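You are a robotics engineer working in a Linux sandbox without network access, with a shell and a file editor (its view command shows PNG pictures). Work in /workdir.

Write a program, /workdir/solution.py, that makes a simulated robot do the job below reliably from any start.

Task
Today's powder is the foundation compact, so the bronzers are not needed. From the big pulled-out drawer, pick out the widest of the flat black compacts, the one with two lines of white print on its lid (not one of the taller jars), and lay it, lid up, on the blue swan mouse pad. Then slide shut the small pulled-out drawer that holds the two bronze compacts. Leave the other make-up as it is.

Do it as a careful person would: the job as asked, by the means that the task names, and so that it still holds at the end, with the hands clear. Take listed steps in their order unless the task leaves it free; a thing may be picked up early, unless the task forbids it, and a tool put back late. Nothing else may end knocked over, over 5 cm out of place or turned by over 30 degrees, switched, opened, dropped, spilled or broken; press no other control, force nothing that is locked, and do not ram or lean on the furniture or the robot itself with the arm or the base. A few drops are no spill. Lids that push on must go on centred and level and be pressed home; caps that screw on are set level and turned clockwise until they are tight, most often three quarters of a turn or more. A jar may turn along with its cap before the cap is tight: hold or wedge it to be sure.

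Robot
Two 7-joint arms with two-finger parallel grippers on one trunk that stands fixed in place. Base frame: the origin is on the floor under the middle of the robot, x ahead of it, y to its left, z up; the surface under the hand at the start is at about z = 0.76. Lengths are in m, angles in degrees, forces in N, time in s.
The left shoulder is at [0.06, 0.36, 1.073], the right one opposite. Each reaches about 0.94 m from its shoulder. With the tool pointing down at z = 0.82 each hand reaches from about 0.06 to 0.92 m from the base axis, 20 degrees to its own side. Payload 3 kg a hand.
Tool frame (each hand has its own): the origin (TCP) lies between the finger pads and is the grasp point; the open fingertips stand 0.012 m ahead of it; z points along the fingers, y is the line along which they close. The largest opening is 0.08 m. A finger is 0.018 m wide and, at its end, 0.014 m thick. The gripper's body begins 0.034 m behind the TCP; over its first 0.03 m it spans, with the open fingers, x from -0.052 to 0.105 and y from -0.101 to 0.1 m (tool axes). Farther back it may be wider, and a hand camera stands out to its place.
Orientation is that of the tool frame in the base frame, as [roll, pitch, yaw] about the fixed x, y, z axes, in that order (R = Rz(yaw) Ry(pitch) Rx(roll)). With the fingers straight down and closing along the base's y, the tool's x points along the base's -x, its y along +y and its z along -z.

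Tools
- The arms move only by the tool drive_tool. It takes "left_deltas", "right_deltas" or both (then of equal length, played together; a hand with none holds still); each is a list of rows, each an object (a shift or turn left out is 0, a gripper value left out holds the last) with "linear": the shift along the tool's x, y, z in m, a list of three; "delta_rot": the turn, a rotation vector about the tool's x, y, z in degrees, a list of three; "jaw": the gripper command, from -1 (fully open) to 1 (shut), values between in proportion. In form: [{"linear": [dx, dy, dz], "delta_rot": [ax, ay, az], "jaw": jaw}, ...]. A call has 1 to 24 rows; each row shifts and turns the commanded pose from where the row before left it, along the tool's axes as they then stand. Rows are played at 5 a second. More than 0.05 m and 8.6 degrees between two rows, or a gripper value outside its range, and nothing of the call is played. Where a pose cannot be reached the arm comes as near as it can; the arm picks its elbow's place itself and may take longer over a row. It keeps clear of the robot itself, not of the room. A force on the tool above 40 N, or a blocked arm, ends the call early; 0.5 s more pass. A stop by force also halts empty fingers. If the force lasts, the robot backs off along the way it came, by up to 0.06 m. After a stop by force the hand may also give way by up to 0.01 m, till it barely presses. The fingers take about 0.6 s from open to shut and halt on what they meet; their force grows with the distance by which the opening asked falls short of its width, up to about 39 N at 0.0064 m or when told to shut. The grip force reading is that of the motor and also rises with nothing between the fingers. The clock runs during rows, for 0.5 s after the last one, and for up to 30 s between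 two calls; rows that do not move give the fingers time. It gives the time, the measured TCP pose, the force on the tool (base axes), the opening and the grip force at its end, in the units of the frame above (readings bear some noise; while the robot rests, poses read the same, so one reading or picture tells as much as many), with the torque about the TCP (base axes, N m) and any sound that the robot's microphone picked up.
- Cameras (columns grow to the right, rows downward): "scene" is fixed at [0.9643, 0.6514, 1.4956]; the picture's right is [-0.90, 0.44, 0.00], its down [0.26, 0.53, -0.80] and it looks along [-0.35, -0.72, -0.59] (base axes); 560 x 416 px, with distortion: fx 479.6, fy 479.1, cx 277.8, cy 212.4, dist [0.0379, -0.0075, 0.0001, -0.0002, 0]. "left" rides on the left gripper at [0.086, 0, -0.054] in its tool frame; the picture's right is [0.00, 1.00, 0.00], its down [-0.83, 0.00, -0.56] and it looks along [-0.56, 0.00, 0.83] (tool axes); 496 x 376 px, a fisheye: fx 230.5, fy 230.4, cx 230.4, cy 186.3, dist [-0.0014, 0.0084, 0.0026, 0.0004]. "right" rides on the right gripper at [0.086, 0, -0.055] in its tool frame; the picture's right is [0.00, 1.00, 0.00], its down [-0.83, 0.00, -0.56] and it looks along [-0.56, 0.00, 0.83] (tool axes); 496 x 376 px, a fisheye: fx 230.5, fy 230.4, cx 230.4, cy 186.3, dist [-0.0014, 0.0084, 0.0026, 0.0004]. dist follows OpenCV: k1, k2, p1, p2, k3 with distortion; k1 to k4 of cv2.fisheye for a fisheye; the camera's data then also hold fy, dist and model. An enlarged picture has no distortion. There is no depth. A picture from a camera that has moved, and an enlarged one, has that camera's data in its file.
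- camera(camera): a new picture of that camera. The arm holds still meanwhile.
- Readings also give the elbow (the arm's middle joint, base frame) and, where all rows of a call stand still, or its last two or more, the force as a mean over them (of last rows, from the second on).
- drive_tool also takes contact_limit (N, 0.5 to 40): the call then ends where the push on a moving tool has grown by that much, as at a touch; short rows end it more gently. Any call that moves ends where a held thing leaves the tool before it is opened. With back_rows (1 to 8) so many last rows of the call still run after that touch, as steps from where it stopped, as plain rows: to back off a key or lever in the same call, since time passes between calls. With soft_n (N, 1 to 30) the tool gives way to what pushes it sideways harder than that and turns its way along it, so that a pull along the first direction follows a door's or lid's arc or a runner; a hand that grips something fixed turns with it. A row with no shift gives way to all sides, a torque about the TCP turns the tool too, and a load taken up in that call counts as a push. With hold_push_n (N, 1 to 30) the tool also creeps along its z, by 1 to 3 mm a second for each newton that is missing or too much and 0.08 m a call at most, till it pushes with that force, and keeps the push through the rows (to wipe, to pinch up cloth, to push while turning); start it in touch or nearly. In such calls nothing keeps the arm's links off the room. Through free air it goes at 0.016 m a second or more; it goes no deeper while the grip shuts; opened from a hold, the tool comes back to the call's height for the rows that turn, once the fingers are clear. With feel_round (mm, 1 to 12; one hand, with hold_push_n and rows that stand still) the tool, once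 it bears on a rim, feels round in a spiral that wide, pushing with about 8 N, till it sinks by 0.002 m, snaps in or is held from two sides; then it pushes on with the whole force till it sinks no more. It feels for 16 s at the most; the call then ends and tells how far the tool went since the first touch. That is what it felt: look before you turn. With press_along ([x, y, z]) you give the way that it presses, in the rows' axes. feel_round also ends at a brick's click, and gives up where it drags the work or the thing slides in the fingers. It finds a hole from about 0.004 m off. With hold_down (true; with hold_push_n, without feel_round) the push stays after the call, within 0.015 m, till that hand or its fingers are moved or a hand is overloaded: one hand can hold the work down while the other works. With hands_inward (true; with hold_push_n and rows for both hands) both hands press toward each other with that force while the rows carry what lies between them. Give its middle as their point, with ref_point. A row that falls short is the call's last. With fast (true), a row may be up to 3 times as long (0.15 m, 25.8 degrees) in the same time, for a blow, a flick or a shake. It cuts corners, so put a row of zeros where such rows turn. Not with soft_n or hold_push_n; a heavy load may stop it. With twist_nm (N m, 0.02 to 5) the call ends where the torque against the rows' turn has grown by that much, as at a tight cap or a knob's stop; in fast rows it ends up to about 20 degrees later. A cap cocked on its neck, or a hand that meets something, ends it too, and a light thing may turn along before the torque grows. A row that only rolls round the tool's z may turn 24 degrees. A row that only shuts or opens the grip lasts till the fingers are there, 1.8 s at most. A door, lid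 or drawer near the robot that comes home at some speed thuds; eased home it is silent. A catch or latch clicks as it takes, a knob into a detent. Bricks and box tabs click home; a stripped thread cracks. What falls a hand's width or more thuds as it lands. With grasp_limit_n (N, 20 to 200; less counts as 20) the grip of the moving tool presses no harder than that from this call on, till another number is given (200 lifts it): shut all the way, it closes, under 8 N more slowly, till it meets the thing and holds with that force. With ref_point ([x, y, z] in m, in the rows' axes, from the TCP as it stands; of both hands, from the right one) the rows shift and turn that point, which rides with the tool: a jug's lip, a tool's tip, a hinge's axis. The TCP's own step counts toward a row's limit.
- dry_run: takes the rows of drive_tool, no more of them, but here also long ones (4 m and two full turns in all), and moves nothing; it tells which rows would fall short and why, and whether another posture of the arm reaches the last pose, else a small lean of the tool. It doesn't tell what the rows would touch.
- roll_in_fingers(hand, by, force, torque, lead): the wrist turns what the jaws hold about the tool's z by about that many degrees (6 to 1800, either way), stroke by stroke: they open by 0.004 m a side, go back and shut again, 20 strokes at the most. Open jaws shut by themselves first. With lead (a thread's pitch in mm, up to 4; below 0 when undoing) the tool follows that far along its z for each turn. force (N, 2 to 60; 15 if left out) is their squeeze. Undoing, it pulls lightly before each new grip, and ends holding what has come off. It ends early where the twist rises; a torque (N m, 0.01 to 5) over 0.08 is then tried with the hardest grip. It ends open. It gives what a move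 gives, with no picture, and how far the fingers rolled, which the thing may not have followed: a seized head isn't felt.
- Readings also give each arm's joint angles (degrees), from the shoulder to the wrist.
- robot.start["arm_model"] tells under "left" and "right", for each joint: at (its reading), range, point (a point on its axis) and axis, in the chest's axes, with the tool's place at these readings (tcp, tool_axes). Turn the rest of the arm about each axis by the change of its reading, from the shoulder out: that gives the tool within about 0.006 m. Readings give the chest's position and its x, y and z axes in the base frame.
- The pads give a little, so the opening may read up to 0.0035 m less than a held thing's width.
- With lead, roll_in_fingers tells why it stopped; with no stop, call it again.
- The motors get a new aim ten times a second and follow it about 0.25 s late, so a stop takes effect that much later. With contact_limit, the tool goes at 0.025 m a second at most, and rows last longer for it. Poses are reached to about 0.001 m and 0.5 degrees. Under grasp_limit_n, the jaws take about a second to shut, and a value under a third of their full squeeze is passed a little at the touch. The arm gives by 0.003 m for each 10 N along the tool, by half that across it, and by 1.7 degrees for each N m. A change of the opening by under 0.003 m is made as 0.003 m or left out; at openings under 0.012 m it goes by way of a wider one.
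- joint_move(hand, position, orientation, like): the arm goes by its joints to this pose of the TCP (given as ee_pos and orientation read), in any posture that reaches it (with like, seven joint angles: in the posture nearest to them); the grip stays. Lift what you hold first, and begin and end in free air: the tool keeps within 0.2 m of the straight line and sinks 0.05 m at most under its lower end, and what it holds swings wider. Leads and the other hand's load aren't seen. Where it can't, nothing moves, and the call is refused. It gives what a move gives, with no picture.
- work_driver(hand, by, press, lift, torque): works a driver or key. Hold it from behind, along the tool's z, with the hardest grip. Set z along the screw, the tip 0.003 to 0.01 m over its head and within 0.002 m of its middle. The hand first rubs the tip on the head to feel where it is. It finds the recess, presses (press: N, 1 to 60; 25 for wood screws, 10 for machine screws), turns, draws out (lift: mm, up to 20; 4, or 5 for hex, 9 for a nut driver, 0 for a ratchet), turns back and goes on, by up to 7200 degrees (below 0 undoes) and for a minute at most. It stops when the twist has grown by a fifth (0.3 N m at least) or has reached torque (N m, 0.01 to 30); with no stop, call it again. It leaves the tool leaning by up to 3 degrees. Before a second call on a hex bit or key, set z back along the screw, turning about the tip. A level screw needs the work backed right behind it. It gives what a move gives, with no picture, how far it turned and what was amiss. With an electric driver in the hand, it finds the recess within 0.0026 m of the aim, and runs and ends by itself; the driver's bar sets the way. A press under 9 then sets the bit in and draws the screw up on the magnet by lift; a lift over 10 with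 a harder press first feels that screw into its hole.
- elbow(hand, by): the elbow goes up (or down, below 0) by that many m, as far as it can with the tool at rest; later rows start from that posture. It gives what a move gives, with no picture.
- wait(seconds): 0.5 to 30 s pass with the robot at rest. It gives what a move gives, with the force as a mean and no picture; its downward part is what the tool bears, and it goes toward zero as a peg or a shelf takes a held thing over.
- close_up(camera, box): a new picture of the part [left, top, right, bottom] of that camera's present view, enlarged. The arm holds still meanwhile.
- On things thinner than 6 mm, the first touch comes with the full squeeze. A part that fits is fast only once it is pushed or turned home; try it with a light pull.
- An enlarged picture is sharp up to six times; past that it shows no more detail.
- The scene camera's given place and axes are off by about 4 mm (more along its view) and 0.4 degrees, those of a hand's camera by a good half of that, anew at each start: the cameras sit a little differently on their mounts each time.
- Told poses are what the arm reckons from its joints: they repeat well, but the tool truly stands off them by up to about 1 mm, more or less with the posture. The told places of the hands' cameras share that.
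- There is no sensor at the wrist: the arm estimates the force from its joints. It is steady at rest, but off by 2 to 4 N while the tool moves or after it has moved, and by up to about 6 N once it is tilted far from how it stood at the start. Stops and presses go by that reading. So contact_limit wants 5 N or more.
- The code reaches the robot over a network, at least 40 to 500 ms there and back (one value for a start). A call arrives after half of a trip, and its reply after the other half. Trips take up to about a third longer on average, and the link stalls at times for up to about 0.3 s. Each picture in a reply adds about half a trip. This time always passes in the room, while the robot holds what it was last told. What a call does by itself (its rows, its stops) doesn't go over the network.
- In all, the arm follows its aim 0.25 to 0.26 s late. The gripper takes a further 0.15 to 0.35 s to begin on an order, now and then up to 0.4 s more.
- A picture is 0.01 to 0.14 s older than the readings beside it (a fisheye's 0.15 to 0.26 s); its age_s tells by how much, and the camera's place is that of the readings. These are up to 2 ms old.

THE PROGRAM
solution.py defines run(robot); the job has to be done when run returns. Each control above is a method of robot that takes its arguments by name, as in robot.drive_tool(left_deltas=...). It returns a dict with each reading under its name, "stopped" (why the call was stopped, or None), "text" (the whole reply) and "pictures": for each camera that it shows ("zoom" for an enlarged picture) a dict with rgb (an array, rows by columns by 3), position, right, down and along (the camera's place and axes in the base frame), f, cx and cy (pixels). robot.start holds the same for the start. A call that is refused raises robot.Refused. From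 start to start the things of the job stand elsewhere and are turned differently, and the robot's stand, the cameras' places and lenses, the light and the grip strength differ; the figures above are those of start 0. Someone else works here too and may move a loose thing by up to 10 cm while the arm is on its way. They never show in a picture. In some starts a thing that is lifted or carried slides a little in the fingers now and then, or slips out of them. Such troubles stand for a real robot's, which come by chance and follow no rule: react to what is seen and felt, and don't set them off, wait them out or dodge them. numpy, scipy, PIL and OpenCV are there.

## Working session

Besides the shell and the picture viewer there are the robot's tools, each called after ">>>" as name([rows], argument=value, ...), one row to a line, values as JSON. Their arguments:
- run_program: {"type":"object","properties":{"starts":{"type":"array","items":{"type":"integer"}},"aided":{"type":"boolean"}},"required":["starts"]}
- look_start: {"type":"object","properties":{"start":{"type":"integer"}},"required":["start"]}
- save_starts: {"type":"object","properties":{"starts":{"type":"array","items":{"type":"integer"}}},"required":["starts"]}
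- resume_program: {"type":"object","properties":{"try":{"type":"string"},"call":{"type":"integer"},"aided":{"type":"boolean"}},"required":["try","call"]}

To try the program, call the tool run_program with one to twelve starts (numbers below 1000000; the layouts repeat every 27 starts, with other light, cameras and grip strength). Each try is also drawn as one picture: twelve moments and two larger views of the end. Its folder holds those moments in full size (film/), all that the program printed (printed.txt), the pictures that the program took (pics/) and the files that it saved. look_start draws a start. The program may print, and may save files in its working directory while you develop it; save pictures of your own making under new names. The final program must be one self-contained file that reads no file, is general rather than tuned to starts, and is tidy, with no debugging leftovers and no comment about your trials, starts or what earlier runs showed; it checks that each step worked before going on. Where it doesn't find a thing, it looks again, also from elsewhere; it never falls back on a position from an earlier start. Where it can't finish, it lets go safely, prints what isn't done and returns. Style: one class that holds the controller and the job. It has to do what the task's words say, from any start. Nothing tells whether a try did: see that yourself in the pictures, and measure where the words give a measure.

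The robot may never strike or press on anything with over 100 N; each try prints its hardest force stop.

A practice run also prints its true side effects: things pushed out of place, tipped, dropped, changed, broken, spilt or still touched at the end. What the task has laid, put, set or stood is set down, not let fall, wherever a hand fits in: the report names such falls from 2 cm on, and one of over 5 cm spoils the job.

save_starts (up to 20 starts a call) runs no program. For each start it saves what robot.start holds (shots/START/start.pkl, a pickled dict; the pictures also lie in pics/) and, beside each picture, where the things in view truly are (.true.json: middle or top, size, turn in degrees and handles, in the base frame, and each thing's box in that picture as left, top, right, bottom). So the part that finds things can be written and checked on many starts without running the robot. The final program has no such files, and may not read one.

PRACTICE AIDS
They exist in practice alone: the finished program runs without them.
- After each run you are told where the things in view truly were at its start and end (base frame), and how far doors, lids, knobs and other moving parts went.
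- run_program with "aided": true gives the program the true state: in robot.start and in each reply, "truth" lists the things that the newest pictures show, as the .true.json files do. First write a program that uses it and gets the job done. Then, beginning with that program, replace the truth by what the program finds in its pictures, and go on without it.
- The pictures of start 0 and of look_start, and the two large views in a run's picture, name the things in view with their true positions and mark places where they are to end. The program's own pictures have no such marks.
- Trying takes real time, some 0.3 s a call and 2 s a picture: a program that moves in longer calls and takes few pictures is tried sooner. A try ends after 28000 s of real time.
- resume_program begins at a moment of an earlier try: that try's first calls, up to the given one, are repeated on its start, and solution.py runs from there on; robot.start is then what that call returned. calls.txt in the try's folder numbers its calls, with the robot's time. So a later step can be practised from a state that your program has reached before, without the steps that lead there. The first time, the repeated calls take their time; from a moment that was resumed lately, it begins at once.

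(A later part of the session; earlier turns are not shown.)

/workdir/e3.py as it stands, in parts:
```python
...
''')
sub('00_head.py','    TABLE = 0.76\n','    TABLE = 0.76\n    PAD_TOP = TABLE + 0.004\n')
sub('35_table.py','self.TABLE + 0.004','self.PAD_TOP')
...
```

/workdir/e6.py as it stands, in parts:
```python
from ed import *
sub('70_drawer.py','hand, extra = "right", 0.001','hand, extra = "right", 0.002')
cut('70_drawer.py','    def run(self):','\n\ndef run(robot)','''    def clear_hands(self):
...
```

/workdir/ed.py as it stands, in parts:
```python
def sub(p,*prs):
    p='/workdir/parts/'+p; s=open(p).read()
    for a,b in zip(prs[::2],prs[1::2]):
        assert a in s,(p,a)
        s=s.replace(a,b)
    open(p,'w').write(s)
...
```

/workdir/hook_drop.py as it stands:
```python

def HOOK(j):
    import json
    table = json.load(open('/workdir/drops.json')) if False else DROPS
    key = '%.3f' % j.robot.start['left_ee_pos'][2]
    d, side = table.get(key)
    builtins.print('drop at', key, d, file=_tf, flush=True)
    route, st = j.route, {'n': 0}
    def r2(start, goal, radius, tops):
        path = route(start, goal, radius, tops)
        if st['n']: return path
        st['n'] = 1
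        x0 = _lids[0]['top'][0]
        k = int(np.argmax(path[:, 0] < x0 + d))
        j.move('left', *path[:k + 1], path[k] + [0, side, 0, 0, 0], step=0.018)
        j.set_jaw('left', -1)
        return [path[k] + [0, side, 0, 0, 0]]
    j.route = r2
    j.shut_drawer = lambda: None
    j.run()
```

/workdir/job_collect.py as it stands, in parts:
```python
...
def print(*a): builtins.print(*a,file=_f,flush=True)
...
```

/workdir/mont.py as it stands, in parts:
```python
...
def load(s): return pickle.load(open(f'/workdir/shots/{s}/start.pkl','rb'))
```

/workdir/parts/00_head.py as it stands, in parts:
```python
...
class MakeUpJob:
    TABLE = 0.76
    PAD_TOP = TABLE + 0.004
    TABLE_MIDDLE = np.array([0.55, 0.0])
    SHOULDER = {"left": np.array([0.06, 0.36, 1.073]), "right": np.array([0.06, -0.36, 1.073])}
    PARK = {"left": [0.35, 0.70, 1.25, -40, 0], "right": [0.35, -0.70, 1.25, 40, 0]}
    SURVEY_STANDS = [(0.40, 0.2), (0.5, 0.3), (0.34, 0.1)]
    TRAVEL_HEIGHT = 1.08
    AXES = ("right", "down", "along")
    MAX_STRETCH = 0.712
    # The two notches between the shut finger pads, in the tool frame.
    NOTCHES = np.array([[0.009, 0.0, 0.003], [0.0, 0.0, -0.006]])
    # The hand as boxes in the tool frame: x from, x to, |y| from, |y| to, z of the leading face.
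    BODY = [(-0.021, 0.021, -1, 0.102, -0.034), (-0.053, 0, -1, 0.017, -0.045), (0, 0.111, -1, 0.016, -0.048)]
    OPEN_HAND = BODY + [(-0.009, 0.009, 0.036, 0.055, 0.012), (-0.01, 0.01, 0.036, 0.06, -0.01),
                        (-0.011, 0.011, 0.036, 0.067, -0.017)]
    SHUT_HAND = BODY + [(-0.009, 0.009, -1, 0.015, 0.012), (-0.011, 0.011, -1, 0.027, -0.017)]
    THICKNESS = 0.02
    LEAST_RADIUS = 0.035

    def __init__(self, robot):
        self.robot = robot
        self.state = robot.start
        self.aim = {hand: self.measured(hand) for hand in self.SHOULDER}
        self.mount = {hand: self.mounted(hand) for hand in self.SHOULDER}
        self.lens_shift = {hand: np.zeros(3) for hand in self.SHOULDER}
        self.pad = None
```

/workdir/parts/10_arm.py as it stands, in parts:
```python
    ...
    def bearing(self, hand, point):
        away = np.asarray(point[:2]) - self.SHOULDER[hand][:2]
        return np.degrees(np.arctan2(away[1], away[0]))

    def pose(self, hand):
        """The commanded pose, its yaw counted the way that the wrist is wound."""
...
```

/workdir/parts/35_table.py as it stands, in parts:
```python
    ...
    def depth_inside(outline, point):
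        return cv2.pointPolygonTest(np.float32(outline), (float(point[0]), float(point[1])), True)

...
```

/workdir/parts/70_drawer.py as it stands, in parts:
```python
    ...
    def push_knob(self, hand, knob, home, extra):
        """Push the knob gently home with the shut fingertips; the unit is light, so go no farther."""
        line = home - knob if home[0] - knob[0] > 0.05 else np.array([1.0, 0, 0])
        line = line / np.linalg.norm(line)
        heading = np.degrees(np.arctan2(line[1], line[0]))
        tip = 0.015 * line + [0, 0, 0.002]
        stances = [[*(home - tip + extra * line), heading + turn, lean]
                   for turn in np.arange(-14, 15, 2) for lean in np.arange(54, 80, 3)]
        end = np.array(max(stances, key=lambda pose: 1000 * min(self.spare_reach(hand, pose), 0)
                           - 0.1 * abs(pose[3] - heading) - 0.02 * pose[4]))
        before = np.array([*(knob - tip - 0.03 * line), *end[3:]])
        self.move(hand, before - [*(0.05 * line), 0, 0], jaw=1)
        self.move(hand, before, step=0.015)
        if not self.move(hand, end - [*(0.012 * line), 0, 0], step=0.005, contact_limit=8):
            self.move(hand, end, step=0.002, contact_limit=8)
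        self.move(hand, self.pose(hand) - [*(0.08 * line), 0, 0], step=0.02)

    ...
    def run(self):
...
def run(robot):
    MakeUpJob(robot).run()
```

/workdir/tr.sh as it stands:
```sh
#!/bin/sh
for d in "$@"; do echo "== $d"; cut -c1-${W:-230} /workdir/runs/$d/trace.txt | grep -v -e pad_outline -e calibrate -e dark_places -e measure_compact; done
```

```bash
cd /workdir && R=$(ls -d runs/029_* | xargs -n1 basename); python3 ev.py $R; W=160 ./tr.sh $R | grep -v -e way_clear -e lid_shift -e set_down -e carry; cat runs/029*/printed.txt
```

```text
029_start106 256 
   35l hold  tcp[-1, 0, 787] c[0, -1, 778] t0
   43l hold  the force on the tool c tcp[-470, -80, 774] c[-469, -82, 766] t0
   44l free  tcp[-470, -80, 774] c[-469, -82, 766] t0
   66l free  the force on the tool c tcp[-466, -81, 792] c[-423, -123, 766] t0
   95r free  OUT 7 at its end (1 is at the shoulder); short by 0.002 m and 8.0 degrees) tcp[-423, -126, 838] c[-423, -123, 766] t0
   96r free  OUT the arm would meet the robot's body; short by 0.006 m and 0.0 degrees) tcp[-423, -126, 852] c[-423, -123, 766] t0
   97r free  OUT the arm would meet the robot's body; short by 0.019 m and 0.0 degrees) tcp[-423, -126, 871] c[-423, -123, 766] t0
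   98r free  OUT 7 at its end (1 is at the shoulder); short by 0.009 m and 7.0 degrees) tcp[-423, -126, 871] c[-423, -123, 766] t0
   101r free  OUT 7 at its end (1 is at the shoulder); short by 0.008 m and 7.0 degrees) tcp[-423, -125, 871] c[-423, -123, 766] t0
   104r free  OUT 7 at its end (1 is at the shoulder); short by 0.007 m and 7.0 degrees) tcp[-423, -125, 872] c[-423, -123, 766] t0
   110r free  OUT 7 at its end (1 is at the shoulder); short by 0.009 m and 7.0 degrees) tcp[-420, -138, 1085] c[-423, -123, 766] t0
   115r free  OUT  7 at its end (1 is at the shoulder); short by 0.02 m and 7.0 degrees) tcp[-420, -142, 1087] c[-423, -123, 766] t0
   120r free  OUT  7 at its end (1 is at the shoulder); short by 0.02 m and 7.0 degrees) tcp[-419, -145, 1088] c[-423, -123, 766] t0
   131r free  OUT  7 at its end (1 is at the shoulder); short by 0.01 m and 7.0 degrees) tcp[-418, -146, 1088] c[-423, -123, 766] t0
   134r free  OUT  7 at its end (1 is at the shoulder); short by 0.01 m and 7.0 degrees) tcp[-418, -146, 1088] c[-423, -123, 766] t0
   137r free  OUT 7 at its end (1 is at the shoulder); short by 0.009 m and 7.0 degrees) tcp[-416, -147, 1088] c[-423, -123, 766] t0
   140r free  OUT  7 at its end (1 is at the shoulder); short by 0.02 m and 7.0 degrees) tcp[-416, -151, 1090] c[-423, -123, 766] t0
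   145r free  OUT 7 at its end (1 is at the shoulder); short by 0.009 m and 7.0 degrees) tcp[-415, -152, 1090] c[-423, -123, 766] t0
   148r free  OUT 7 at its end (1 is at the shoulder); short by 0.004 m and 7.0 degrees) tcp[-414, -153, 1091] c[-423, -123, 766] t0
   151r free  OUT 7 at its end (1 is at the shoulder); short by 0.004 m and 7.0 degrees) tcp[-414, -154, 1091] c[-423, -123, 766] t0
   154r free  OUT 7 at its end (1 is at the shoulder); short by 0.005 m and 7.0 degrees) tcp[-413, -155, 1092] c[-423, -123, 766] t0
   157r free  OUT 7 at its end (1 is at the shoulder); short by 0.003 m and 7.0 degrees) tcp[-413, -157, 1092] c[-423, -123, 766] t0
   161r free  OUT 7 at its end (1 is at the shoulder); short by 0.007 m and 7.0 degrees) tcp[-412, -158, 1092] c[-423, -123, 766] t0
   166r free  OUT  7 at its end (1 is at the shoulder); short by 0.02 m and 7.0 degrees) tcp[-411, -161, 1093] c[-423, -123, 766] t0
   171r free  OUT  7 at its end (1 is at the shoulder); short by 0.02 m and 7.0 degrees) tcp[-411, -165, 1094] c[-423, -123, 766] t0
   182r free  OUT  7 at its end (1 is at the shoulder); short by 0.01 m and 7.0 degrees) tcp[-410, -166, 1094] c[-423, -123, 766] t0
   185r free  OUT  7 at its end (1 is at the shoulder); short by 0.01 m and 7.0 degrees) tcp[-409, -167, 1096] c[-423, -123, 766] t0
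   188r free  OUT 7 at its end (1 is at the shoulder); short by 0.009 m and 7.0 degrees) tcp[-409, -168, 1096] c[-423, -123, 766] t0
   191r free  OUT  7 at its end (1 is at the shoulder); short by 0.02 m and 7.0 degrees) tcp[-408, -172, 1097] c[-423, -123, 766] t0
   196r free  OUT 7 at its end (1 is at the shoulder); short by 0.003 m and 7.0 degrees) tcp[-408, -173, 1097] c[-423, -123, 766] t0
   199r free  OUT 7 at its end (1 is at the shoulder); short by 0.004 m and 7.0 degrees) tcp[-406, -174, 1098] c[-423, -123, 766] t0
   202r free  OUT 7 at its end (1 is at the shoulder); short by 0.005 m and 7.0 degrees) tcp[-406, -175, 1098] c[-423, -123, 766] t0
   205r free  OUT 7 at its end (1 is at the shoulder); short by 0.003 m and 7.0 degrees) tcp[-406, -176, 1098] c[-423, -123, 766] t0
   208r free  OUT 7 at its end (1 is at the shoulder); short by 0.014 m and 7.0 degrees) tcp[-404, -178, 1099] c[-423, -123, 766] t0
   211l free  OUT 6: the arm would meet the other arm; short by 0.014 m and 1.0 degrees) tcp[-426, 90, 1221] c[-423, -123, 766] t0
   212r free  OUT 7 at its end (1 is at the shoulder); short by 0.011 m and 7.0 degrees) tcp[-404, -179, 1100] c[-423, -123, 766] t0
   217r free  OUT  7 at its end (1 is at the shoulder); short by 0.02 m and 7.0 degrees) tcp[-404, -182, 1101] c[-423, -123, 766] t0
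   222r free  OUT  7 at its end (1 is at the shoulder); short by 0.02 m and 7.0 degrees) tcp[-404, -187, 1102] c[-423, -123, 766] t0
   233r free  OUT  7 at its end (1 is at the shoulder); short by 0.01 m and 7.0 degrees) tcp[-402, -187, 1102] c[-423, -123, 766] t0
   236r free  OUT  7 at its end (1 is at the shoulder); short by 0.01 m and 7.0 degrees) tcp[-402, -188, 1103] c[-423, -123, 766] t0
   239r free  OUT 7 at its end (1 is at the shoulder); short by 0.009 m and 7.0 degrees) tcp[-401, -189, 1103] c[-423, -123, 766] t0
   242r free  OUT  7 at its end (1 is at the shoulder); short by 0.02 m and 7.0 degrees) tcp[-401, -193, 1104] c[-423, -123, 766] t0
   247r free  OUT 7 at its end (1 is at the shoulder); short by 0.011 m and 7.0 degrees) tcp[-400, -193, 1105] c[-423, -123, 766] t0
   250r free  OUT  7 at its end (1 is at the shoulder); short by 0.02 m and 7.0 degrees) tcp[-400, -198, 1106] c[-423, -123, 766] t0
   255r free  OUT  7 at its end (1 is at the shoulder); short by 0.02 m and 7.0 degrees) tcp[-399, -201, 1107] c[-423, -123, 766] t0
029_start111 631 
   35l hold  tcp[-1, 0, 788] c[0, 0, 778] t0
   43l hold  the force on the tool c tcp[-252, 19, 775] c[-251, 18, 766] t0
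   44l free  tcp[-252, 20, 775] c[-252, 19, 766] t0
   68l hold  tcp[-252, 18, 774] c[-251, 18, 766] t0
   75l hold  the force on the tool c tcp[-385, 13, 774] c[-385, 13, 766] t0
   76l free  tcp[-385, 13, 774] c[-385, 13, 766] t0
   99l hold  tcp[-385, 13, 775] c[-385, 13, 766] t0
   106l hold  the force on the tool c tcp[-432, 2, 775] c[-432, 1, 766] t0
   107l free  tcp[-432, 2, 775] c[-432, 1, 766] t0
   130l hold  tcp[-435, 3, 776] c[-433, 1, 766] t0
   137l hold  the force on the tool c tcp[-442, -2, 776] c[-440, -3, 766] t0
   138l free  tcp[-442, -2, 776] c[-440, -3, 766] t0
   161l hold  tcp[-443, -3, 776] c[-441, -4, 766] t0
   168l hold  the force on the tool c tcp[-448, -6, 776] c[-446, -5, 766] t0
   169l free  tcp[-448, -6, 776] c[-446, -5, 766] t0
   192l hold  tcp[-448, -4, 775] c[-446, -5, 766] t0
   199l hold  the force on the tool c tcp[-449, -7, 776] c[-447, -7, 766] t0
   200l free  tcp[-449, -7, 776] c[-447, -7, 766] t0
   223l hold  tcp[-448, -7, 774] c[-448, -8, 766] t0
   230l hold  the force on the tool c tcp[-448, -4, 774] c[-448, -5, 766] t0
   231l free  tcp[-448, -4, 774] c[-448, -5, 766] t0
   254l hold  tcp[-449, -4, 775] c[-449, -5, 766] t0
   261l hold  the force on the tool c tcp[-451, -5, 775] c[-450, -5, 766] t0
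   262l free  tcp[-451, -5, 775] c[-450, -5, 766] t0
   278l free  OUT  2 at its end (1 is at the shoulder); short by 0.01 m and 0.0 degrees) tcp[-473, 8, 934] c[-450, -5, 766] t0
   286l hold  tcp[-452, -4, 775] c[-450, -5, 766] t0
   293l hold  the force on the tool c tcp[-454, -3, 775] c[-452, -3, 766] t0
   294l free  tcp[-454, -3, 775] c[-452, -3, 766] t0
   310l free  OUT  2 at its end (1 is at the shoulder); short by 0.01 m and 0.0 degrees) tcp[-474, 12, 934] c[-452, -3, 766] t0
   318l hold  tcp[-455, -3, 776] c[-453, -4, 766] t0
   325l hold  the force on the tool c tcp[-452, -5, 776] c[-450, -6, 766] t0
   326l free  tcp[-453, -6, 776] c[-451, -7, 766] t0
   349l hold  tcp[-452, -7, 775] c[-452, -7, 766] t0
   356l hold  the force on the tool c tcp[-450, -8, 775] c[-449, -8, 766] t0
   357l free  tcp[-450, -8, 775] c[-449, -8, 766] t0
   380l hold  tcp[-449, -8, 774] c[-449, -8, 766] t0
   387l hold  the force on the tool c tcp[-448, -6, 774] c[-448, -6, 766] t0
   388l free  tcp[-448, -6, 774] c[-448, -6, 766] t0
   411l hold  tcp[-448, -6, 775] c[-448, -6, 766] t0
   418l hold  the force on the tool c tcp[-450, -6, 775] c[-450, -7, 766] t0
   419l free  tcp[-450, -6, 775] c[-450, -6, 766] t0
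   442l hold  tcp[-451, -6, 774] c[-451, -6, 766] t0
   449l hold  the force on the tool c tcp[-450, -7, 774] c[-450, -7, 766] t0
   450l free  tcp[-450, -7, 774] c[-450, -7, 766] t0
   473l hold  tcp[-451, -8, 776] c[-450, -7, 766] t0
   481l hold  the force on the tool c tcp[-451, -8, 776] c[-450, -7, 766] t0
   482l free  tcp[-452, -7, 776] c[-451, -6, 766] t0
   498l free  OUT  2 at its end (1 is at the shoulder); short by 0.02 m and 0.0 degrees) tcp[-475, 13, 983] c[-451, -6, 766] t0
   501l free  OUT 2 at its end (1 is at the shoulder); short by 0.006 m and 0.0 degrees) tcp[-471, 12, 958] c[-451, -6, 766] t0
   502l free  OUT 2 at its end (1 is at the shoulder); short by 0.011 m and 0.0 degrees) tcp[-475, 16, 977] c[-451, -6, 766] t0
   524l hold  tcp[-452, -7, 775] c[-451, -7, 766] t0
   531l hold  the force on the tool c tcp[-451, -10, 776] c[-449, -9, 767] t0
   532l free  tcp[-451, -10, 776] c[-449, -9, 766] t0
   555l hold  tcp[-449, -8, 775] c[-450, -9, 766] t0
   562l hold  the force on the tool c tcp[-447, -4, 775] c[-448, -5, 766] t0
   563l free  tcp[-447, -4, 775] c[-448, -5, 766] t0
   579l free  OUT  2 at its end (1 is at the shoulder); short by 0.04 m and 0.0 degrees) tcp[-472, 4, 924] c[-448, -5, 766] t0
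   587l hold  tcp[-450, -5, 775] c[-448, -6, 766] t0
   594l hold  the force on the tool c tcp[-452, -3, 775] c[-450, -4, 766] t0
   595l free  tcp[-452, -5, 775] c[-450, -5, 766] t0
   618l hold  tcp[-452, -5, 774] c[-451, -6, 766] t0
   626l hold  the force on the tool c tcp[-450, -8, 774] c[-449, -8, 766] t0
   627l free  tcp[-450, -8, 774] c[-449, -8, 766] t0
== 029_start106
26 36.4 black_lids [{top:[0.8422, 0.0301, 0.789],radius:0.0285,lid up:True,hinge:15.0056},{top:[0.771, 0.0247, 0.7927],radius:0.0386,lid up:True,hinge:5.8278},{
26 36.4 plan_grasp [[0.771, 0.0247, 0.7862, -46.2471, 0.0],0.0046]
35 63.0 pick True
36 64.9 landing [[0.298, -0.0551, 0.779, -46.2471, 0.0],False]
55 97.6 black_lids [{top:[0.2983, -0.0548, 0.7805],radius:0.0386,lid up:True,hinge:5.0210}]
59 104.6 plan_grasp [[0.2983, -0.0548, 0.774, -150.1159, 0.0],0.0244]
66 120.7 pick False
77 137.7 black_lids [{top:[0.3447, -0.0965, 0.7811],radius:0.0386,lid up:True,hinge:5.4026}]
87 162.6 black_lids [{top:[0.3428, -0.1012, 0.7813],radius:0.0383,lid up:True,hinge:5.5785}]
91 170.5 plan_grasp [[0.3428, -0.1012, 0.7748, -47.5287, 0.0],0.0284]
95 185.4 pick False
106 197.2 black_lids [{top:[0.3526, -0.0926, 0.7964],radius:0.0350,lid up:True,hinge:6.3475}]
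129 238.4 black_lids [{top:[0.8417, 0.0299, 0.7903],radius:0.0284,lid up:True,hinge:15.0903},{top:[0.8736, 0.0942, 0.8162],radius:0.0343,lid up:True,hinge:21.67
139 259.1 black_lids []
159 297.4 black_lids []
180 340.4 black_lids [{top:[0.8735, 0.0943, 0.8162],radius:0.0344,lid up:True,hinge:20.4091},{top:[0.8416, 0.0299, 0.7911],radius:0.0284,lid up:True,hinge:13.06
190 362.6 black_lids []
207 399.1 black_lids []
231 443.2 black_lids [{top:[0.8734, 0.0944, 0.8158],radius:0.0343,lid up:True,hinge:22.4915},{top:[0.8414, 0.0299, 0.7894],radius:0.0285,lid up:True,hinge:13.12
241 464.5 black_lids []
shift {left:[0.0032, 0.0, 0.001],right:[0.0006, -0.0004, 0.0016]}
== 029_start111
26 38.5 black_lids [{top:[0.84, 0.031, 0.7898],radius:0.0285,lid up:True,hinge:14.3895},{top:[0.7688, 0.0256, 0.7937],radius:0.0385,lid up:True,hinge:5.8682},{t
26 38.5 plan_grasp [[0.7688, 0.0256, 0.7872, -46.2562, 0.0],0.0048]
35 64.9 pick True
36 67.1 landing [[0.515, 0.0436, 0.779, -46.2562, 0.0],False]
55 101.1 black_lids [{top:[0.5175, 0.0444, 0.7802],radius:0.0387,lid up:True,hinge:5.9608}]
59 107.8 plan_grasp [[0.5175, 0.0444, 0.7737, 22.4012, 0.0],0.0521]
68 130.7 pick True
69 132.0 landing [[0.3834, 0.0386, 0.779, 22.4012, 0.0],False]
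87 159.6 black_lids [{top:[0.381, 0.0379, 0.7815],radius:0.0385,lid up:True,hinge:4.9924}]
91 166.9 plan_grasp [[0.381, 0.0379, 0.775, -48.0903, 0.0],0.0513]
99 183.9 pick True
100 185.3 landing [[0.3358, 0.0261, 0.779, -48.0903, 0.0],False]
118 212.6 black_lids [{top:[0.3332, 0.0261, 0.7813],radius:0.0385,lid up:True,hinge:4.8959}]
122 220.6 plan_grasp [[0.3332, 0.0261, 0.7748, -38.7083, 16.0],0.0899]
130 237.6 pick True
131 238.8 landing [[0.3263, 0.0223, 0.779, -28.7083, 16.0],False]
149 263.2 black_lids [{top:[0.3257, 0.0215, 0.7822],radius:0.0385,lid up:True,hinge:14.8928}]
153 270.2 plan_grasp [[0.3257, 0.0215, 0.7757, -39.8696, -4.0],0.0579]
161 286.6 pick True
162 287.9 landing [[0.3199, 0.0186, 0.779, 40.1304, -4.0],False]
180 317.4 black_lids [{top:[0.3194, 0.02, 0.7815],radius:0.0385,lid up:True,hinge:-84.2996}]
184 325.2 plan_grasp [[0.3194, 0.02, 0.775, -37.6606, 16.0],0.0955]
192 342.3 pick True
193 343.6 landing [[0.3195, 0.0182, 0.779, -27.6606, 16.0],False]
211 368.1 black_lids [{top:[0.3185, 0.0174, 0.7813],radius:0.0385,lid up:True,hinge:-74.5901}]
215 377.5 plan_grasp [[0.3185, 0.0174, 0.7748, -73.9614, 0.0],0.0478]
223 394.3 pick True
224 395.9 landing [[0.3206, 0.0197, 0.779, -93.9614, 0.0],False]
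242 421.4 black_lids [{top:[0.3174, 0.0196, 0.7812],radius:0.0385,lid up:True,hinge:85.6464}]
246 428.9 plan_grasp [[0.3174, 0.0196, 0.7747, -61.9055, 8.0],0.0749]
254 445.8 pick True
255 447.1 landing [[0.3166, 0.0203, 0.779, 18.0945, 8.0],False]
273 476.2 black_lids [{top:[0.3156, 0.0204, 0.781],radius:0.0386,lid up:True,hinge:-15.6359}]
277 483.9 plan_grasp [[0.3156, 0.0204, 0.7745, -29.0391, 20.0],0.1016]
286 504.8 pick True
287 506.2 landing [[0.3146, 0.0225, 0.779, -19.0391, 20.0],False]
305 530.2 black_lids [{top:[0.3133, 0.0219, 0.7816],radius:0.0386,lid up:True,hinge:-5.5214}]
309 537.5 plan_grasp [[0.3133, 0.0219, 0.7751, -35.1606, 20.0],0.1120]
318 558.6 pick True
319 559.9 landing [[0.3159, 0.0197, 0.779, -25.1606, 20.0],False]
337 584.5 black_lids [{top:[0.3148, 0.0183, 0.7811],radius:0.0386,lid up:True,hinge:4.7078}]
341 592.8 plan_grasp [[0.3148, 0.0183, 0.7746, -50.2854, 0.0],0.0354]
349 609.4 pick True
350 610.8 landing [[0.3188, 0.0184, 0.779, -20.2854, 0.0],False]
368 636.2 black_lids [{top:[0.3168, 0.0169, 0.781],radius:0.0386,lid up:True,hinge:35.3294}]
372 643.9 plan_grasp [[0.3168, 0.0169, 0.7745, -89.1858, 0.0],0.0473]
380 661.8 pick True
381 663.5 landing [[0.3199, 0.0192, 0.779, -99.1858, 0.0],False]
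399 688.1 black_lids [{top:[0.3181, 0.0185, 0.7814],radius:0.0386,lid up:True,hinge:24.9270}]
403 697.0 plan_grasp [[0.3181, 0.0185, 0.7749, -118.9227, 0.0],0.0420]
411 715.2 pick True
412 716.6 landing [[0.3188, 0.0184, 0.779, -118.9227, 0.0],False]
430 741.4 black_lids [{top:[0.3157, 0.0184, 0.7814],radius:0.0385,lid up:True,hinge:24.9729}]
434 749.4 plan_grasp [[0.3157, 0.0184, 0.7749, -101.1799, 0.0],0.0495]
442 766.9 pick True
443 768.1 landing [[0.3187, 0.0184, 0.779, -111.1799, 0.0],False]
461 793.3 black_lids [{top:[0.3157, 0.0174, 0.7815],radius:0.0385,lid up:True,hinge:14.7021}]
465 800.8 plan_grasp [[0.3157, 0.0174, 0.775, 33.7433, 0.0],0.0321]
473 819.7 pick True
474 821.0 landing [[0.3175, 0.0175, 0.779, 33.7433, 0.0],False]
493 851.3 black_lids [{top:[0.3145, 0.0185, 0.782],radius:0.0386,lid up:True,hinge:14.6866}]
497 858.2 plan_grasp [[0.3145, 0.0185, 0.7755, -41.2979, 24.0],0.1200]
501 866.6 pick False
512 880.2 black_lids [{top:[0.3146, 0.0186, 0.7814],radius:0.0386,lid up:True,hinge:14.6265}]
516 886.9 plan_grasp [[0.3146, 0.0186, 0.7749, 6.7092, 0.0],0.0660]
524 905.3 pick True
525 906.6 landing [[0.3174, 0.0175, 0.779, 6.7092, 0.0],False]
543 932.6 black_lids [{top:[0.3164, 0.0157, 0.7814],radius:0.0386,lid up:True,hinge:14.7545}]
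547 939.7 plan_grasp [[0.3164, 0.0157, 0.7749, -110.3173, 0.0],0.0292]
555 957.6 pick True
556 959.2 landing [[0.3211, 0.02, 0.779, -130.3173, 0.0],False]
574 985.6 black_lids [{top:[0.3181, 0.02, 0.7814],radius:0.0386,lid up:True,hinge:-5.5471}]
578 992.0 plan_grasp [[0.3181, 0.02, 0.7749, -22.7915, 20.0],0.1064]
587 1012.9 pick True
588 1014.2 landing [[0.3167, 0.0217, 0.779, -22.7915, 20.0],False]
606 1038.7 black_lids [{top:[0.3153, 0.0196, 0.781],radius:0.0386,lid up:True,hinge:-5.0683}]
610 1046.2 plan_grasp [[0.3153, 0.0196, 0.7745, -59.1302, 0.0],0.0269]
618 1063.3 pick True
619 1064.6 landing [[0.319, 0.0186, 0.779, -9.1302, 0.0],False]
shift {left:[0.0011, -0.0003, -0.0021],right:[0.0008, -0.0011, 0.0013]}
numpy/lib/_nanfunctions_impl.py:1406: RuntimeWarning: All-NaN slice encountered
  return _nanquantile_unchecked(
Not done: lay the compact on the mouse pad; shut the bronzers' drawer (the wide black compact is nowhere to be seen).
Not done: lay the compact on the mouse pad; shut the bronzers' drawer (the compact did not stay on the pad).
```

```bash
cd /workdir && cat > jl.py <<'E'
import sys,pickle,numpy as np
L=pickle.load(open(f'/workdir/runs/{sys.argv[1]}/rec.pkl','rb'))
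for i in range(int(sys.argv[2]),int(sys.argv[3])+1):
    n,k,r=L[i]
    if n not in('drive_tool','joint_move','elbow'): continue
    h=k.get('hand') or ('left' if 'left_deltas' in k else 'right')
    c=[t for t in r.get('truth') or [] if t['name']=='large black compact']
    t=[l for l in r['text'].split('\n') if 'reach' in l or 'stopped' in l]
    print(i,h[0],len(k.get(h+'_deltas',[])),r[h+'_ee_pos'],r[h+'_orientation'],r[h+'_joint angles'],'el',r[h+'_elbow'],c[0]['centre'] if c else '',' | '.join(x[:170] for x in t))
E
python3 jl.py 029_start106 56 67; python3 jl.py 029_start106 78 101
```

```text
60 l 19 [0.298, -0.0542, 0.8487] [179.9, -0.3, 29.7] [84.0, 13.2, -22.4, 141.7, 10.7, 26.3, -97.7] el [0.106, 0.218, 1.363] [0.299, -0.057, 0.766] 
63 l 11 [0.3013, -0.0553, 0.7957] [179.9, -0.3, 29.8] [79.1, 21.9, -16.4, 139.8, 17.2, 19.8, -102.7] el [0.1189, 0.176, 1.337] [0.345, -0.097, 0.766] 
65 l 1 [0.3008, -0.0554, 0.796] [179.9, -0.3, 29.8] [79.1, 21.9, -16.4, 139.9, 17.2, 19.8, -102.6] el [0.119, 0.1771, 1.3372] [0.345, -0.097, 0.766] 
66 l 8 [0.3019, -0.0558, 0.7922] [179.8, -0.3, 29.8] [78.6, 22.5, -15.8, 139.6, 17.5, 19.3, -102.9] el [0.1209, 0.174, 1.334] [0.345, -0.098, 0.766] stopped in row 4 (left hand): the force on the tool changed by as much as was asked; the commanded pose now lies on the row's line, as far along as the tool got
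67 l 5 [0.3016, -0.0553, 0.8322] [179.9, -0.3, 29.8] [80.8, 16.0, -19.2, 141.0, 12.1, 24.2, -98.9] el [0.1129, 0.2051, 1.3551] [0.345, -0.098, 0.766] 
78 l 22 [0.3521, 0.7003, 1.2497] [-179.7, -0.2, 139.8] [51.2, -65.7, -51.4, 107.5, -51.5, 115.1, -44.0] el [-0.0571, 0.6081, 1.2499] [0.345, -0.098, 0.766] 
79 r 19 [0.4056, -0.0027, 1.0722] [180.0, -16.8, -137.2] [22.1, 1.7, 23.7, 114.0, 0.2, 81.3, 3.1] el [0.1261, -0.297, 1.387] [0.345, -0.098, 0.766] 
82 r 3 [0.4281, -0.0866, 1.0728] [179.9, -16.8, -137.2] [17.7, -5.6, 18.9, 121.9, 0.1, 80.0, -6.5] el [0.097, -0.32, 1.395] [0.345, -0.098, 0.766] 
85 r 3 [0.3437, -0.0642, 1.0723] [-179.9, -16.7, -137.3] [21.9, -14.7, 22.5, 130.9, 5.6, 79.6, -1.7] el [0.0417, -0.333, 1.398] [0.345, -0.098, 0.766] 
92 r 19 [0.3434, -0.1002, 0.8507] [179.7, 0.2, 132.4] [-3.0, 0.6, 45.2, 159.3, -1.7, 20.0, 91.4] el [0.1239, -0.305, 1.3881] [0.345, -0.098, 0.766] 
95 r 24 [0.3454, -0.1009, 0.838] [-180.0, -0.3, 50.6] [139.9, 77.6, -84.4, 151.3, 89.1, 76.3, 118.7] el [-0.1241, -0.0969, 1.1331] [0.345, -0.098, 0.766] right hand out of reach, approached as far as the arm can: row 12 (row 12: joint 7 at its end (1 is at the shoulder); short by 0.002 m and 8.0 degrees)
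96 r 4 [0.3447, -0.1014, 0.8519] [-180.0, -0.3, 50.6] [141.1, 87.0, -87.4, 151.6, 91.1, 86.0, 119.0] el [-0.134, -0.0981, 1.0859] [0.345, -0.098, 0.766] right hand out of reach, approached as far as the arm can: row 2 (row 2: the arm would meet the robot's body; short by 0.006 m and 0.0 degrees)
97 r 6 [0.3449, -0.1014, 0.8711] [-180.0, -0.3, 50.6] [141.3, 87.9, -90.7, 151.7, 88.7, 88.3, 119.0] el [-0.1349, -0.0981, 1.086] [0.345, -0.098, 0.766] right hand out of reach, approached as far as the arm can: row 1 (row 1: the arm would meet the robot's body; short by 0.019 m and 0.0 degrees)
98 r 24 [0.3449, -0.1013, 0.871] [-180.0, -0.3, 50.6] [141.3, 87.9, -90.7, 151.7, 88.6, 88.3, 119.0] el [-0.1349, -0.0981, 1.086] [0.345, -0.098, 0.766] right hand out of reach, approached as far as the arm can: row 1 (row 1: joint 7 at its end (1 is at the shoulder); short by 0.009 m and 7.0 degrees)
101 r 24 [0.3447, -0.1004, 0.8709] [-180.0, -0.3, 50.6] [141.3, 87.8, -90.7, 151.6, 88.6, 88.3, 119.2] el [-0.1349, -0.0981, 1.086] [0.345, -0.098, 0.766] right hand out of reach, approached as far as the arm can: row 1 (row 1: joint 7 at its end (1 is at the shoulder); short by 0.008 m and 7.0 degrees)
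```

```bash
cd /workdir && python3 - <<'E'
import pickle,numpy as np
s=pickle.load(open('shots/0/start.pkl','rb'))
m=s['arm_model']
for h in ('left','right'):
    print(h)
    a=m[h]
    print(a if not isinstance(a,dict) else '\n'.join(f'  {k}: {v}' for k,v in a.items()))
E
grep -n "bearing" parts/*.py
```

```text
left
  at: [3.81, -1.21, 6.35, 93.18, 0.12, 88.0, 10.15]
  range: [[-164.0, 164.0], [-99.0, 99.0], [-164.0, 164.0], [6.0, 174.0], [-164.0, 164.0], [-33.0, 179.0], [-209.0, 119.0]]
  point: [[0.06, 0.36, 0.0], [0.06, 0.36, 0.0], [0.0533, 0.3604, 0.3159], [0.1345, 0.3459, 0.3177], [0.515, 0.2776, 0.3869], [0.515, 0.2776, 0.3869], [0.6017, 0.2621, 0.2799]]
  axis: [[0.0, 0.0, -1.0], [0.0664, 0.9978, 0.0], [0.0211, -0.0014, -0.9998], [0.1763, 0.9843, 0.0023], [-0.9838, 0.1761, 0.0345], [0.1762, 0.9844, 0.0002], [-0.0005, -0.0001, 1.0]]
  slides: [False, False, False, False, False, False, False]
  tcp: [0.6018, 0.2621, 0.1799]
  tool_axes: [[-1.0, 0.0, -0.0005], [0.0, 1.0, 0.0001], [0.0005, 0.0001, -1.0]]
right
  at: [4.58, 1.56, 2.43, 100.65, -0.09, 77.83, 7.14]
  range: [[-164.0, 164.0], [-99.0, 99.0], [-164.0, 164.0], [6.0, 174.0], [-164.0, 164.0], [-33.0, 179.0], [-209.0, 119.0]]
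  point: [[0.06, -0.36, 0.0], [0.06, -0.36, 0.0], [0.0686, -0.3593, 0.3159], [0.1504, -0.3492, 0.3136], [0.5402, -0.3013, 0.3131], [0.5402, -0.3013, 0.3131], [0.6275, -0.2906, 0.206]]
  axis: [[0.0, 0.0, 1.0], [-0.0799, 0.9968, 0.0], [0.0271, 0.0022, 0.9996], [-0.1221, 0.9925, 0.0012], [0.97, 0.1196, -0.2114], [-0.1224, 0.9925, -0.0004], [-0.0006, -0.0005, -1.0]]
  slides: [False, False, False, False, False, False, False]
  tcp: [0.6275, -0.2906, 0.106]
  tool_axes: [[-1.0, 0.0019, 0.0006], [0.0019, 1.0, -0.0005], [-0.0006, -0.0005, -1.0]]
parts/10_arm.py:14:    def bearing(self, hand, point):
parts/10_arm.py:23:        wound = self.bearing(hand, position) + self.state[hand + "_joint angles"][6]
parts/40_grasp.py:36:        yaws = self.bearing(hand, lid["top"]) + (np.arange(-135, -44, 3) if turning else np.arange(-180, 91, 3))
parts/40_grasp.py:51:            strain = 0.1 * abs(lean) + 0.005 * abs(yaw - self.bearing(hand, top))
parts/50_look.py:35:        self.place_camera(hand, eye, self.bearing(hand, place) - 160 * far, -17)
parts/60_compact.py:36:            if -190 < pose[3] - self.bearing(hand, pose) < 100:
parts/60_compact.py:79:        poses = [self.backed(np.array([*lid["top"], self.bearing(hand, lid["top"]) + wind, lean]), 0.012)
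```

```bash
cd /workdir && python3 - <<'E'
from ed import *
sub('00_head.py','''    PARK = {''','''    MIRROR = {"left": 1, "right": -1}
    PARK = {''')
sub('10_arm.py','''    def bearing(self, hand, point):
        away = np.asarray(point[:2]) - self.SHOULDER[hand][:2]
        return np.degrees(np.arctan2(away[1], away[0]))
''','''    def heading(self, hand, point, wind):
        """The hand's yaw at the point with the wrist's last joint wound by that many degrees."""
        away = np.asarray(point[:2]) - self.SHOULDER[hand][:2]
        return np.degrees(np.arctan2(away[1], away[0])) + self.MIRROR[hand] * wind

    def winding(self, hand, pose):
        return self.MIRROR[hand] * (pose[3] - self.heading(hand, pose, 0))
''','''wound = self.bearing(hand, position) + self.state[hand + "_joint angles"][6]''','''wound = self.heading(hand, position, self.state[hand + "_joint angles"][6])''')
sub('40_grasp.py','''yaws = self.bearing(hand, lid["top"]) + (np.arange(-135, -44, 3) if turning else np.arange(-180, 91, 3))''',
'''yaws = self.heading(hand, lid["top"], np.arange(-135, -44, 3) if turning else np.arange(-180, 91, 3))''',
'''abs(yaw - self.bearing(hand, top))''','''abs(self.winding(hand, pose))''')
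sub('50_look.py','''self.bearing(hand, place) - 160 * far''','''self.heading(hand, place, -160 * far)''')
sub('60_compact.py','''pose[3] - self.bearing(hand, pose)''','''self.winding(hand, pose)''','''self.bearing(hand, lid["top"]) + wind, lean''','''self.heading(hand, lid["top"], wind), lean''')
sub('70_drawer.py','''        heading = np.degrees(np.arctan2(line[1], line[0]))''','''        yaw = np.degrees(np.arctan2(line[1], line[0]))''','heading + turn','yaw + turn','pose[3] - heading','pose[3] - yaw')
E
grep -n bearing parts/*.py hook_drop.py
cat > hk.py <<'E'

def HOOK(j):
    j.shut_drawer = lambda: None
    la = j.landing
    def short(hand, *a):
        j.MAX_STRETCH = 0.40 if hand == 'left' else 0.712
        r = la(hand, *a); j.MAX_STRETCH = 0.712
        return r
    j.landing = short
    j.nearer_hand = lambda p: 'left' if p[0] > 0.74 or p[1] > 0.09 else 'right'
    mc = j.measure_compact
    def fake(p):
        lid = mc(p)
        if lid and j.depth_inside(j.pad, lid['top']) > 0.04 and j.pad.mean(0)[1] < -0.1 and j.pad.mean(0)[1] > -0.2:
            lid['lid up'] = False; j.measure_compact = mc
        return lid
    j.measure_compact = fake
    j.run()
E
./mk.sh hk.py
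```

```text
(no output)
```

>>> run_program(starts=[106,111,107,110], aided=true)

```text
start 106: the program ran to its end; ended at 260 s after 125 calls; force stops 0; side effects: none; picture: runs/030_start106/film.png
truly, at the start (base frame, m): large black compact middle [0.768, 0.025, 0.778], turned -88.0 degrees; swan mouse pad top [0.407, -0.238, 0.764], turned 1.0 degrees; upper narrow unit middle drawer middle [0.902, -0.206, 1.008], slid to 0.15 (shut 0.0, open 0.176)
truly, at the end (base frame, m): large black compact middle [0.409, -0.243, 0.77], turned -108.0 degrees; swan mouse pad top [0.407, -0.238, 0.764], turned 1.0 degrees; upper narrow unit middle drawer middle [0.902, -0.206, 1.008], slid to 0.15 (shut 0.0, open 0.176)
truly, parts that move: upper narrow unit middle drawer slides from 0 (shut) to 176 (open) mm: 150 at the start, 150 to 150 on the way, 150 at the end; sunny bronzer compact lid turns from 0 (shut) to 115 (open) degrees: -0 at the start, -0 to -0 on the way, -0 at the end; little peach compact lid turns from 0 (shut) to 115 (open) degrees: -0 at the start, -0 to -0 on the way, -0 at the end; lilac compact lid turns from 0 (shut) to 115 (open) degrees: -0 at the start, -0 to -0 on the way, -0 at the end; large black compact lid turns from 0 (shut) to 115 (open) degrees: -0 at the start, -0 to -0 on the way, -0 at the end; large unit bottom drawer slides from 0 (shut) to 306 (open) mm: 301 at the start, 301 to 301.1 on the way, 301.1 at the end; grey compact lid turns from 0 (shut) to 115 (open) degrees: -0 at the start, -0 to -0 on the way, -0 at the end; small black compact lid turns from 0 (shut) to 115 (open) degrees: -0 at the start, -0 to -0 on the way, -0 at the end

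start 111: the program ran to its end; ended at 348 s after 167 calls; force stops 0; side effects: none; picture: runs/030_start111/film.png
truly, at the start (base frame, m): large black compact middle [0.768, 0.025, 0.778], turned -88.0 degrees; swan mouse pad top [0.42, -0.12, 0.764], turned -75.0 degrees; upper narrow unit middle drawer middle [0.902, -0.206, 1.008], slid to 0.15 (shut 0.0, open 0.176); sunny bronzer compact lid middle [0.878, -0.177, 1.011], turned to -0.0 degrees (shut 0.0, open 115.0); sunny bronzer compact middle [0.878, -0.177, 1.001], turned -78.0 degrees
truly, at the end (base frame, m): large black compact middle [0.419, -0.104, 0.77], turned 118.0 degrees; swan mouse pad top [0.42, -0.12, 0.764], turned -75.0 degrees; upper narrow unit middle drawer middle [0.902, -0.206, 1.008], slid to 0.15 (shut 0.0, open 0.176)
truly, parts that move: upper narrow unit middle drawer slides from 0 (shut) to 176 (open) mm: 150 at the start, 150 to 150 on the way, 150 at the end; sunny bronzer compact lid turns from 0 (shut) to 115 (open) degrees: -0 at the start, -0 to -0 on the way, -0 at the end; little peach compact lid turns from 0 (shut) to 115 (open) degrees: -0 at the start, -0 to -0 on the way, -0 at the end; lilac compact lid turns from 0 (shut) to 115 (open) degrees: -0 at the start, -0 to -0 on the way, -0 at the end; large black compact lid turns from 0 (shut) to 115 (open) degrees: -0 at the start, -0 to 0.3 on the way, -0 at the end; large unit bottom drawer slides from 0 (shut) to 306 (open) mm: 301 at the start, 301 to 301.1 on the way, 301.1 at the end; grey compact lid turns from 0 (shut) to 115 (open) degrees: -0 at the start, -0 to -0 on the way, -0 at the end; small black compact lid turns from 0 (shut) to 115 (open) degrees: -0 at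 the start, -0 to -0 on the way, -0 at the end

start 107: the program ran to its end; ended at 107 s after 60 calls; force stops 0; side effects: none; picture: runs/030_start107/film.png
truly, at the start (base frame, m): large black compact middle [0.718, 0.025, 0.778], turned -88.0 degrees; swan mouse pad top [0.367, -0.012, 0.764], turned 121.0 degrees; upper narrow unit middle drawer middle [0.852, -0.206, 1.008], slid to 0.15 (shut 0.0, open 0.176); little peach compact lid middle [0.624, 0.097, 0.783], turned to -0.0 degrees (shut 0.0, open 115.0); little peach compact middle [0.625, 0.097, 0.776], turned -110.0 degrees; kabuki brush middle [0.712, 0.077, 0.801], turned -90.0 degrees; lilac compact lid middle [0.624, -0.051, 0.788], turned to -0.0 degrees (shut 0.0, open 115.0); lilac compact middle [0.624, -0.051, 0.778], turned -50.0 degrees; large black compact lid middle [0.718, 0.025, 0.788], turned to -0.0 degrees (shut 0.0, open 115.0); swan mouse pad middle [0.367, -0.012, 0.762], turned 122.0 degrees; grey compact lid middle [0.749, 0.105, 0.786], turned to -0.0 degrees (shut 0.0, open 115.0); grey compact middle [0.748, 0.105, 0.777], turned 60.0 degrees; large unit bottom drawer middle [0.754, 0.03, 0.789], slid to 0.301 (shut 0.0, open 0.306)
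truly, at the end (base frame, m): large black compact middle [0.366, -0.01, 0.77], turned -88.0 degrees; swan mouse pad top [0.367, -0.012, 0.764], turned 121.0 degrees; upper narrow unit middle drawer middle [0.852, -0.206, 1.008], slid to 0.15 (shut 0.0, open 0.176)
truly, parts that move: upper narrow unit middle drawer slides from 0 (shut) to 176 (open) mm: 150 at the start, 150 to 150 on the way, 150 at the end; little peach compact lid turns from 0 (shut) to 115 (open) degrees: -0 at the start, -0 to -0 on the way, -0 at the end; lilac compact lid turns from 0 (shut) to 115 (open) degrees: -0 at the start, -0 to -0 on the way, -0 at the end; large black compact lid turns from 0 (shut) to 115 (open) degrees: -0 at the start, -0 to -0 on the way, -0 at the end; grey compact lid turns from 0 (shut) to 115 (open) degrees: -0 at the start, -0 to -0 on the way, -0 at the end; large unit bottom drawer slides from 0 (shut) to 306 (open) mm: 301 at the start, 301 to 301.1 on the way, 301.1 at the end; sunny bronzer compact lid turns from 0 (shut) to 115 (open) degrees: -0 at the start, -0 to -0 on the way, -0 at the end; amber bronzer compact lid turns from 0 (shut) to 115 (open) degrees: -0 at the start, -0 to -0 on the way, -0 at the end

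start 110: the program ran to its end; ended at 418 s after 226 calls; force stops 0; side effects: none; picture: runs/030_start110/film.png
truly, at the start (base frame, m): large black compact middle [0.718, 0.225, 0.778], turned -88.0 degrees; swan mouse pad top [0.326, -0.14, 0.764], turned 46.0 degrees; upper narrow unit middle drawer middle [0.852, -0.006, 1.008], slid to 0.15 (shut 0.0, open 0.176); sunny bronzer compact lid middle [0.828, 0.023, 1.011], turned to -0.0 degrees (shut 0.0, open 115.0); sunny bronzer compact middle [0.828, 0.023, 1.001], turned -78.0 degrees; amber bronzer compact lid middle [0.888, -0.036, 1.011], turned to -0.0 degrees (shut 0.0, open 115.0); amber bronzer compact middle [0.888, -0.036, 1.001], turned -78.0 degrees; lipstick middle [0.947, -0.047, 1.058], turned -75.0 degrees
truly, at the end (base frame, m): large black compact middle [0.305, -0.137, 0.77], turned -62.0 degrees; swan mouse pad top [0.326, -0.14, 0.764], turned 46.0 degrees; upper narrow unit middle drawer middle [0.852, -0.006, 1.008], slid to 0.15 (shut 0.0, open 0.176)
truly, parts that move: upper narrow unit middle drawer slides from 0 (shut) to 176 (open) mm: 150 at the start, 150 to 150 on the way, 150 at the end; sunny bronzer compact lid turns from 0 (shut) to 115 (open) degrees: -0 at the start, -0 to -0 on the way, -0 at the end; amber bronzer compact lid turns from 0 (shut) to 115 (open) degrees: -0 at the start, -0 to -0 on the way, -0 at the end; lilac compact lid turns from 0 (shut) to 115 (open) degrees: -0 at the start, -0 to -0 on the way, -0 at the end; little peach compact lid turns from 0 (shut) to 115 (open) degrees: -0 at the start, -0 to -0 on the way, -0 at the end; large black compact lid turns from 0 (shut) to 115 (open) degrees: -0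 at the start, -0 to 0.2 on the way, -0 at the end; large unit bottom drawer slides from 0 (shut) to 306 (open) mm: 301 at the start, 301 to 301 on the way, 301 at the end; grey compact lid turns from 0 (shut) to 115 (open) degrees: -0 at the start, -0 to -0 on the way, -0 at the end
```

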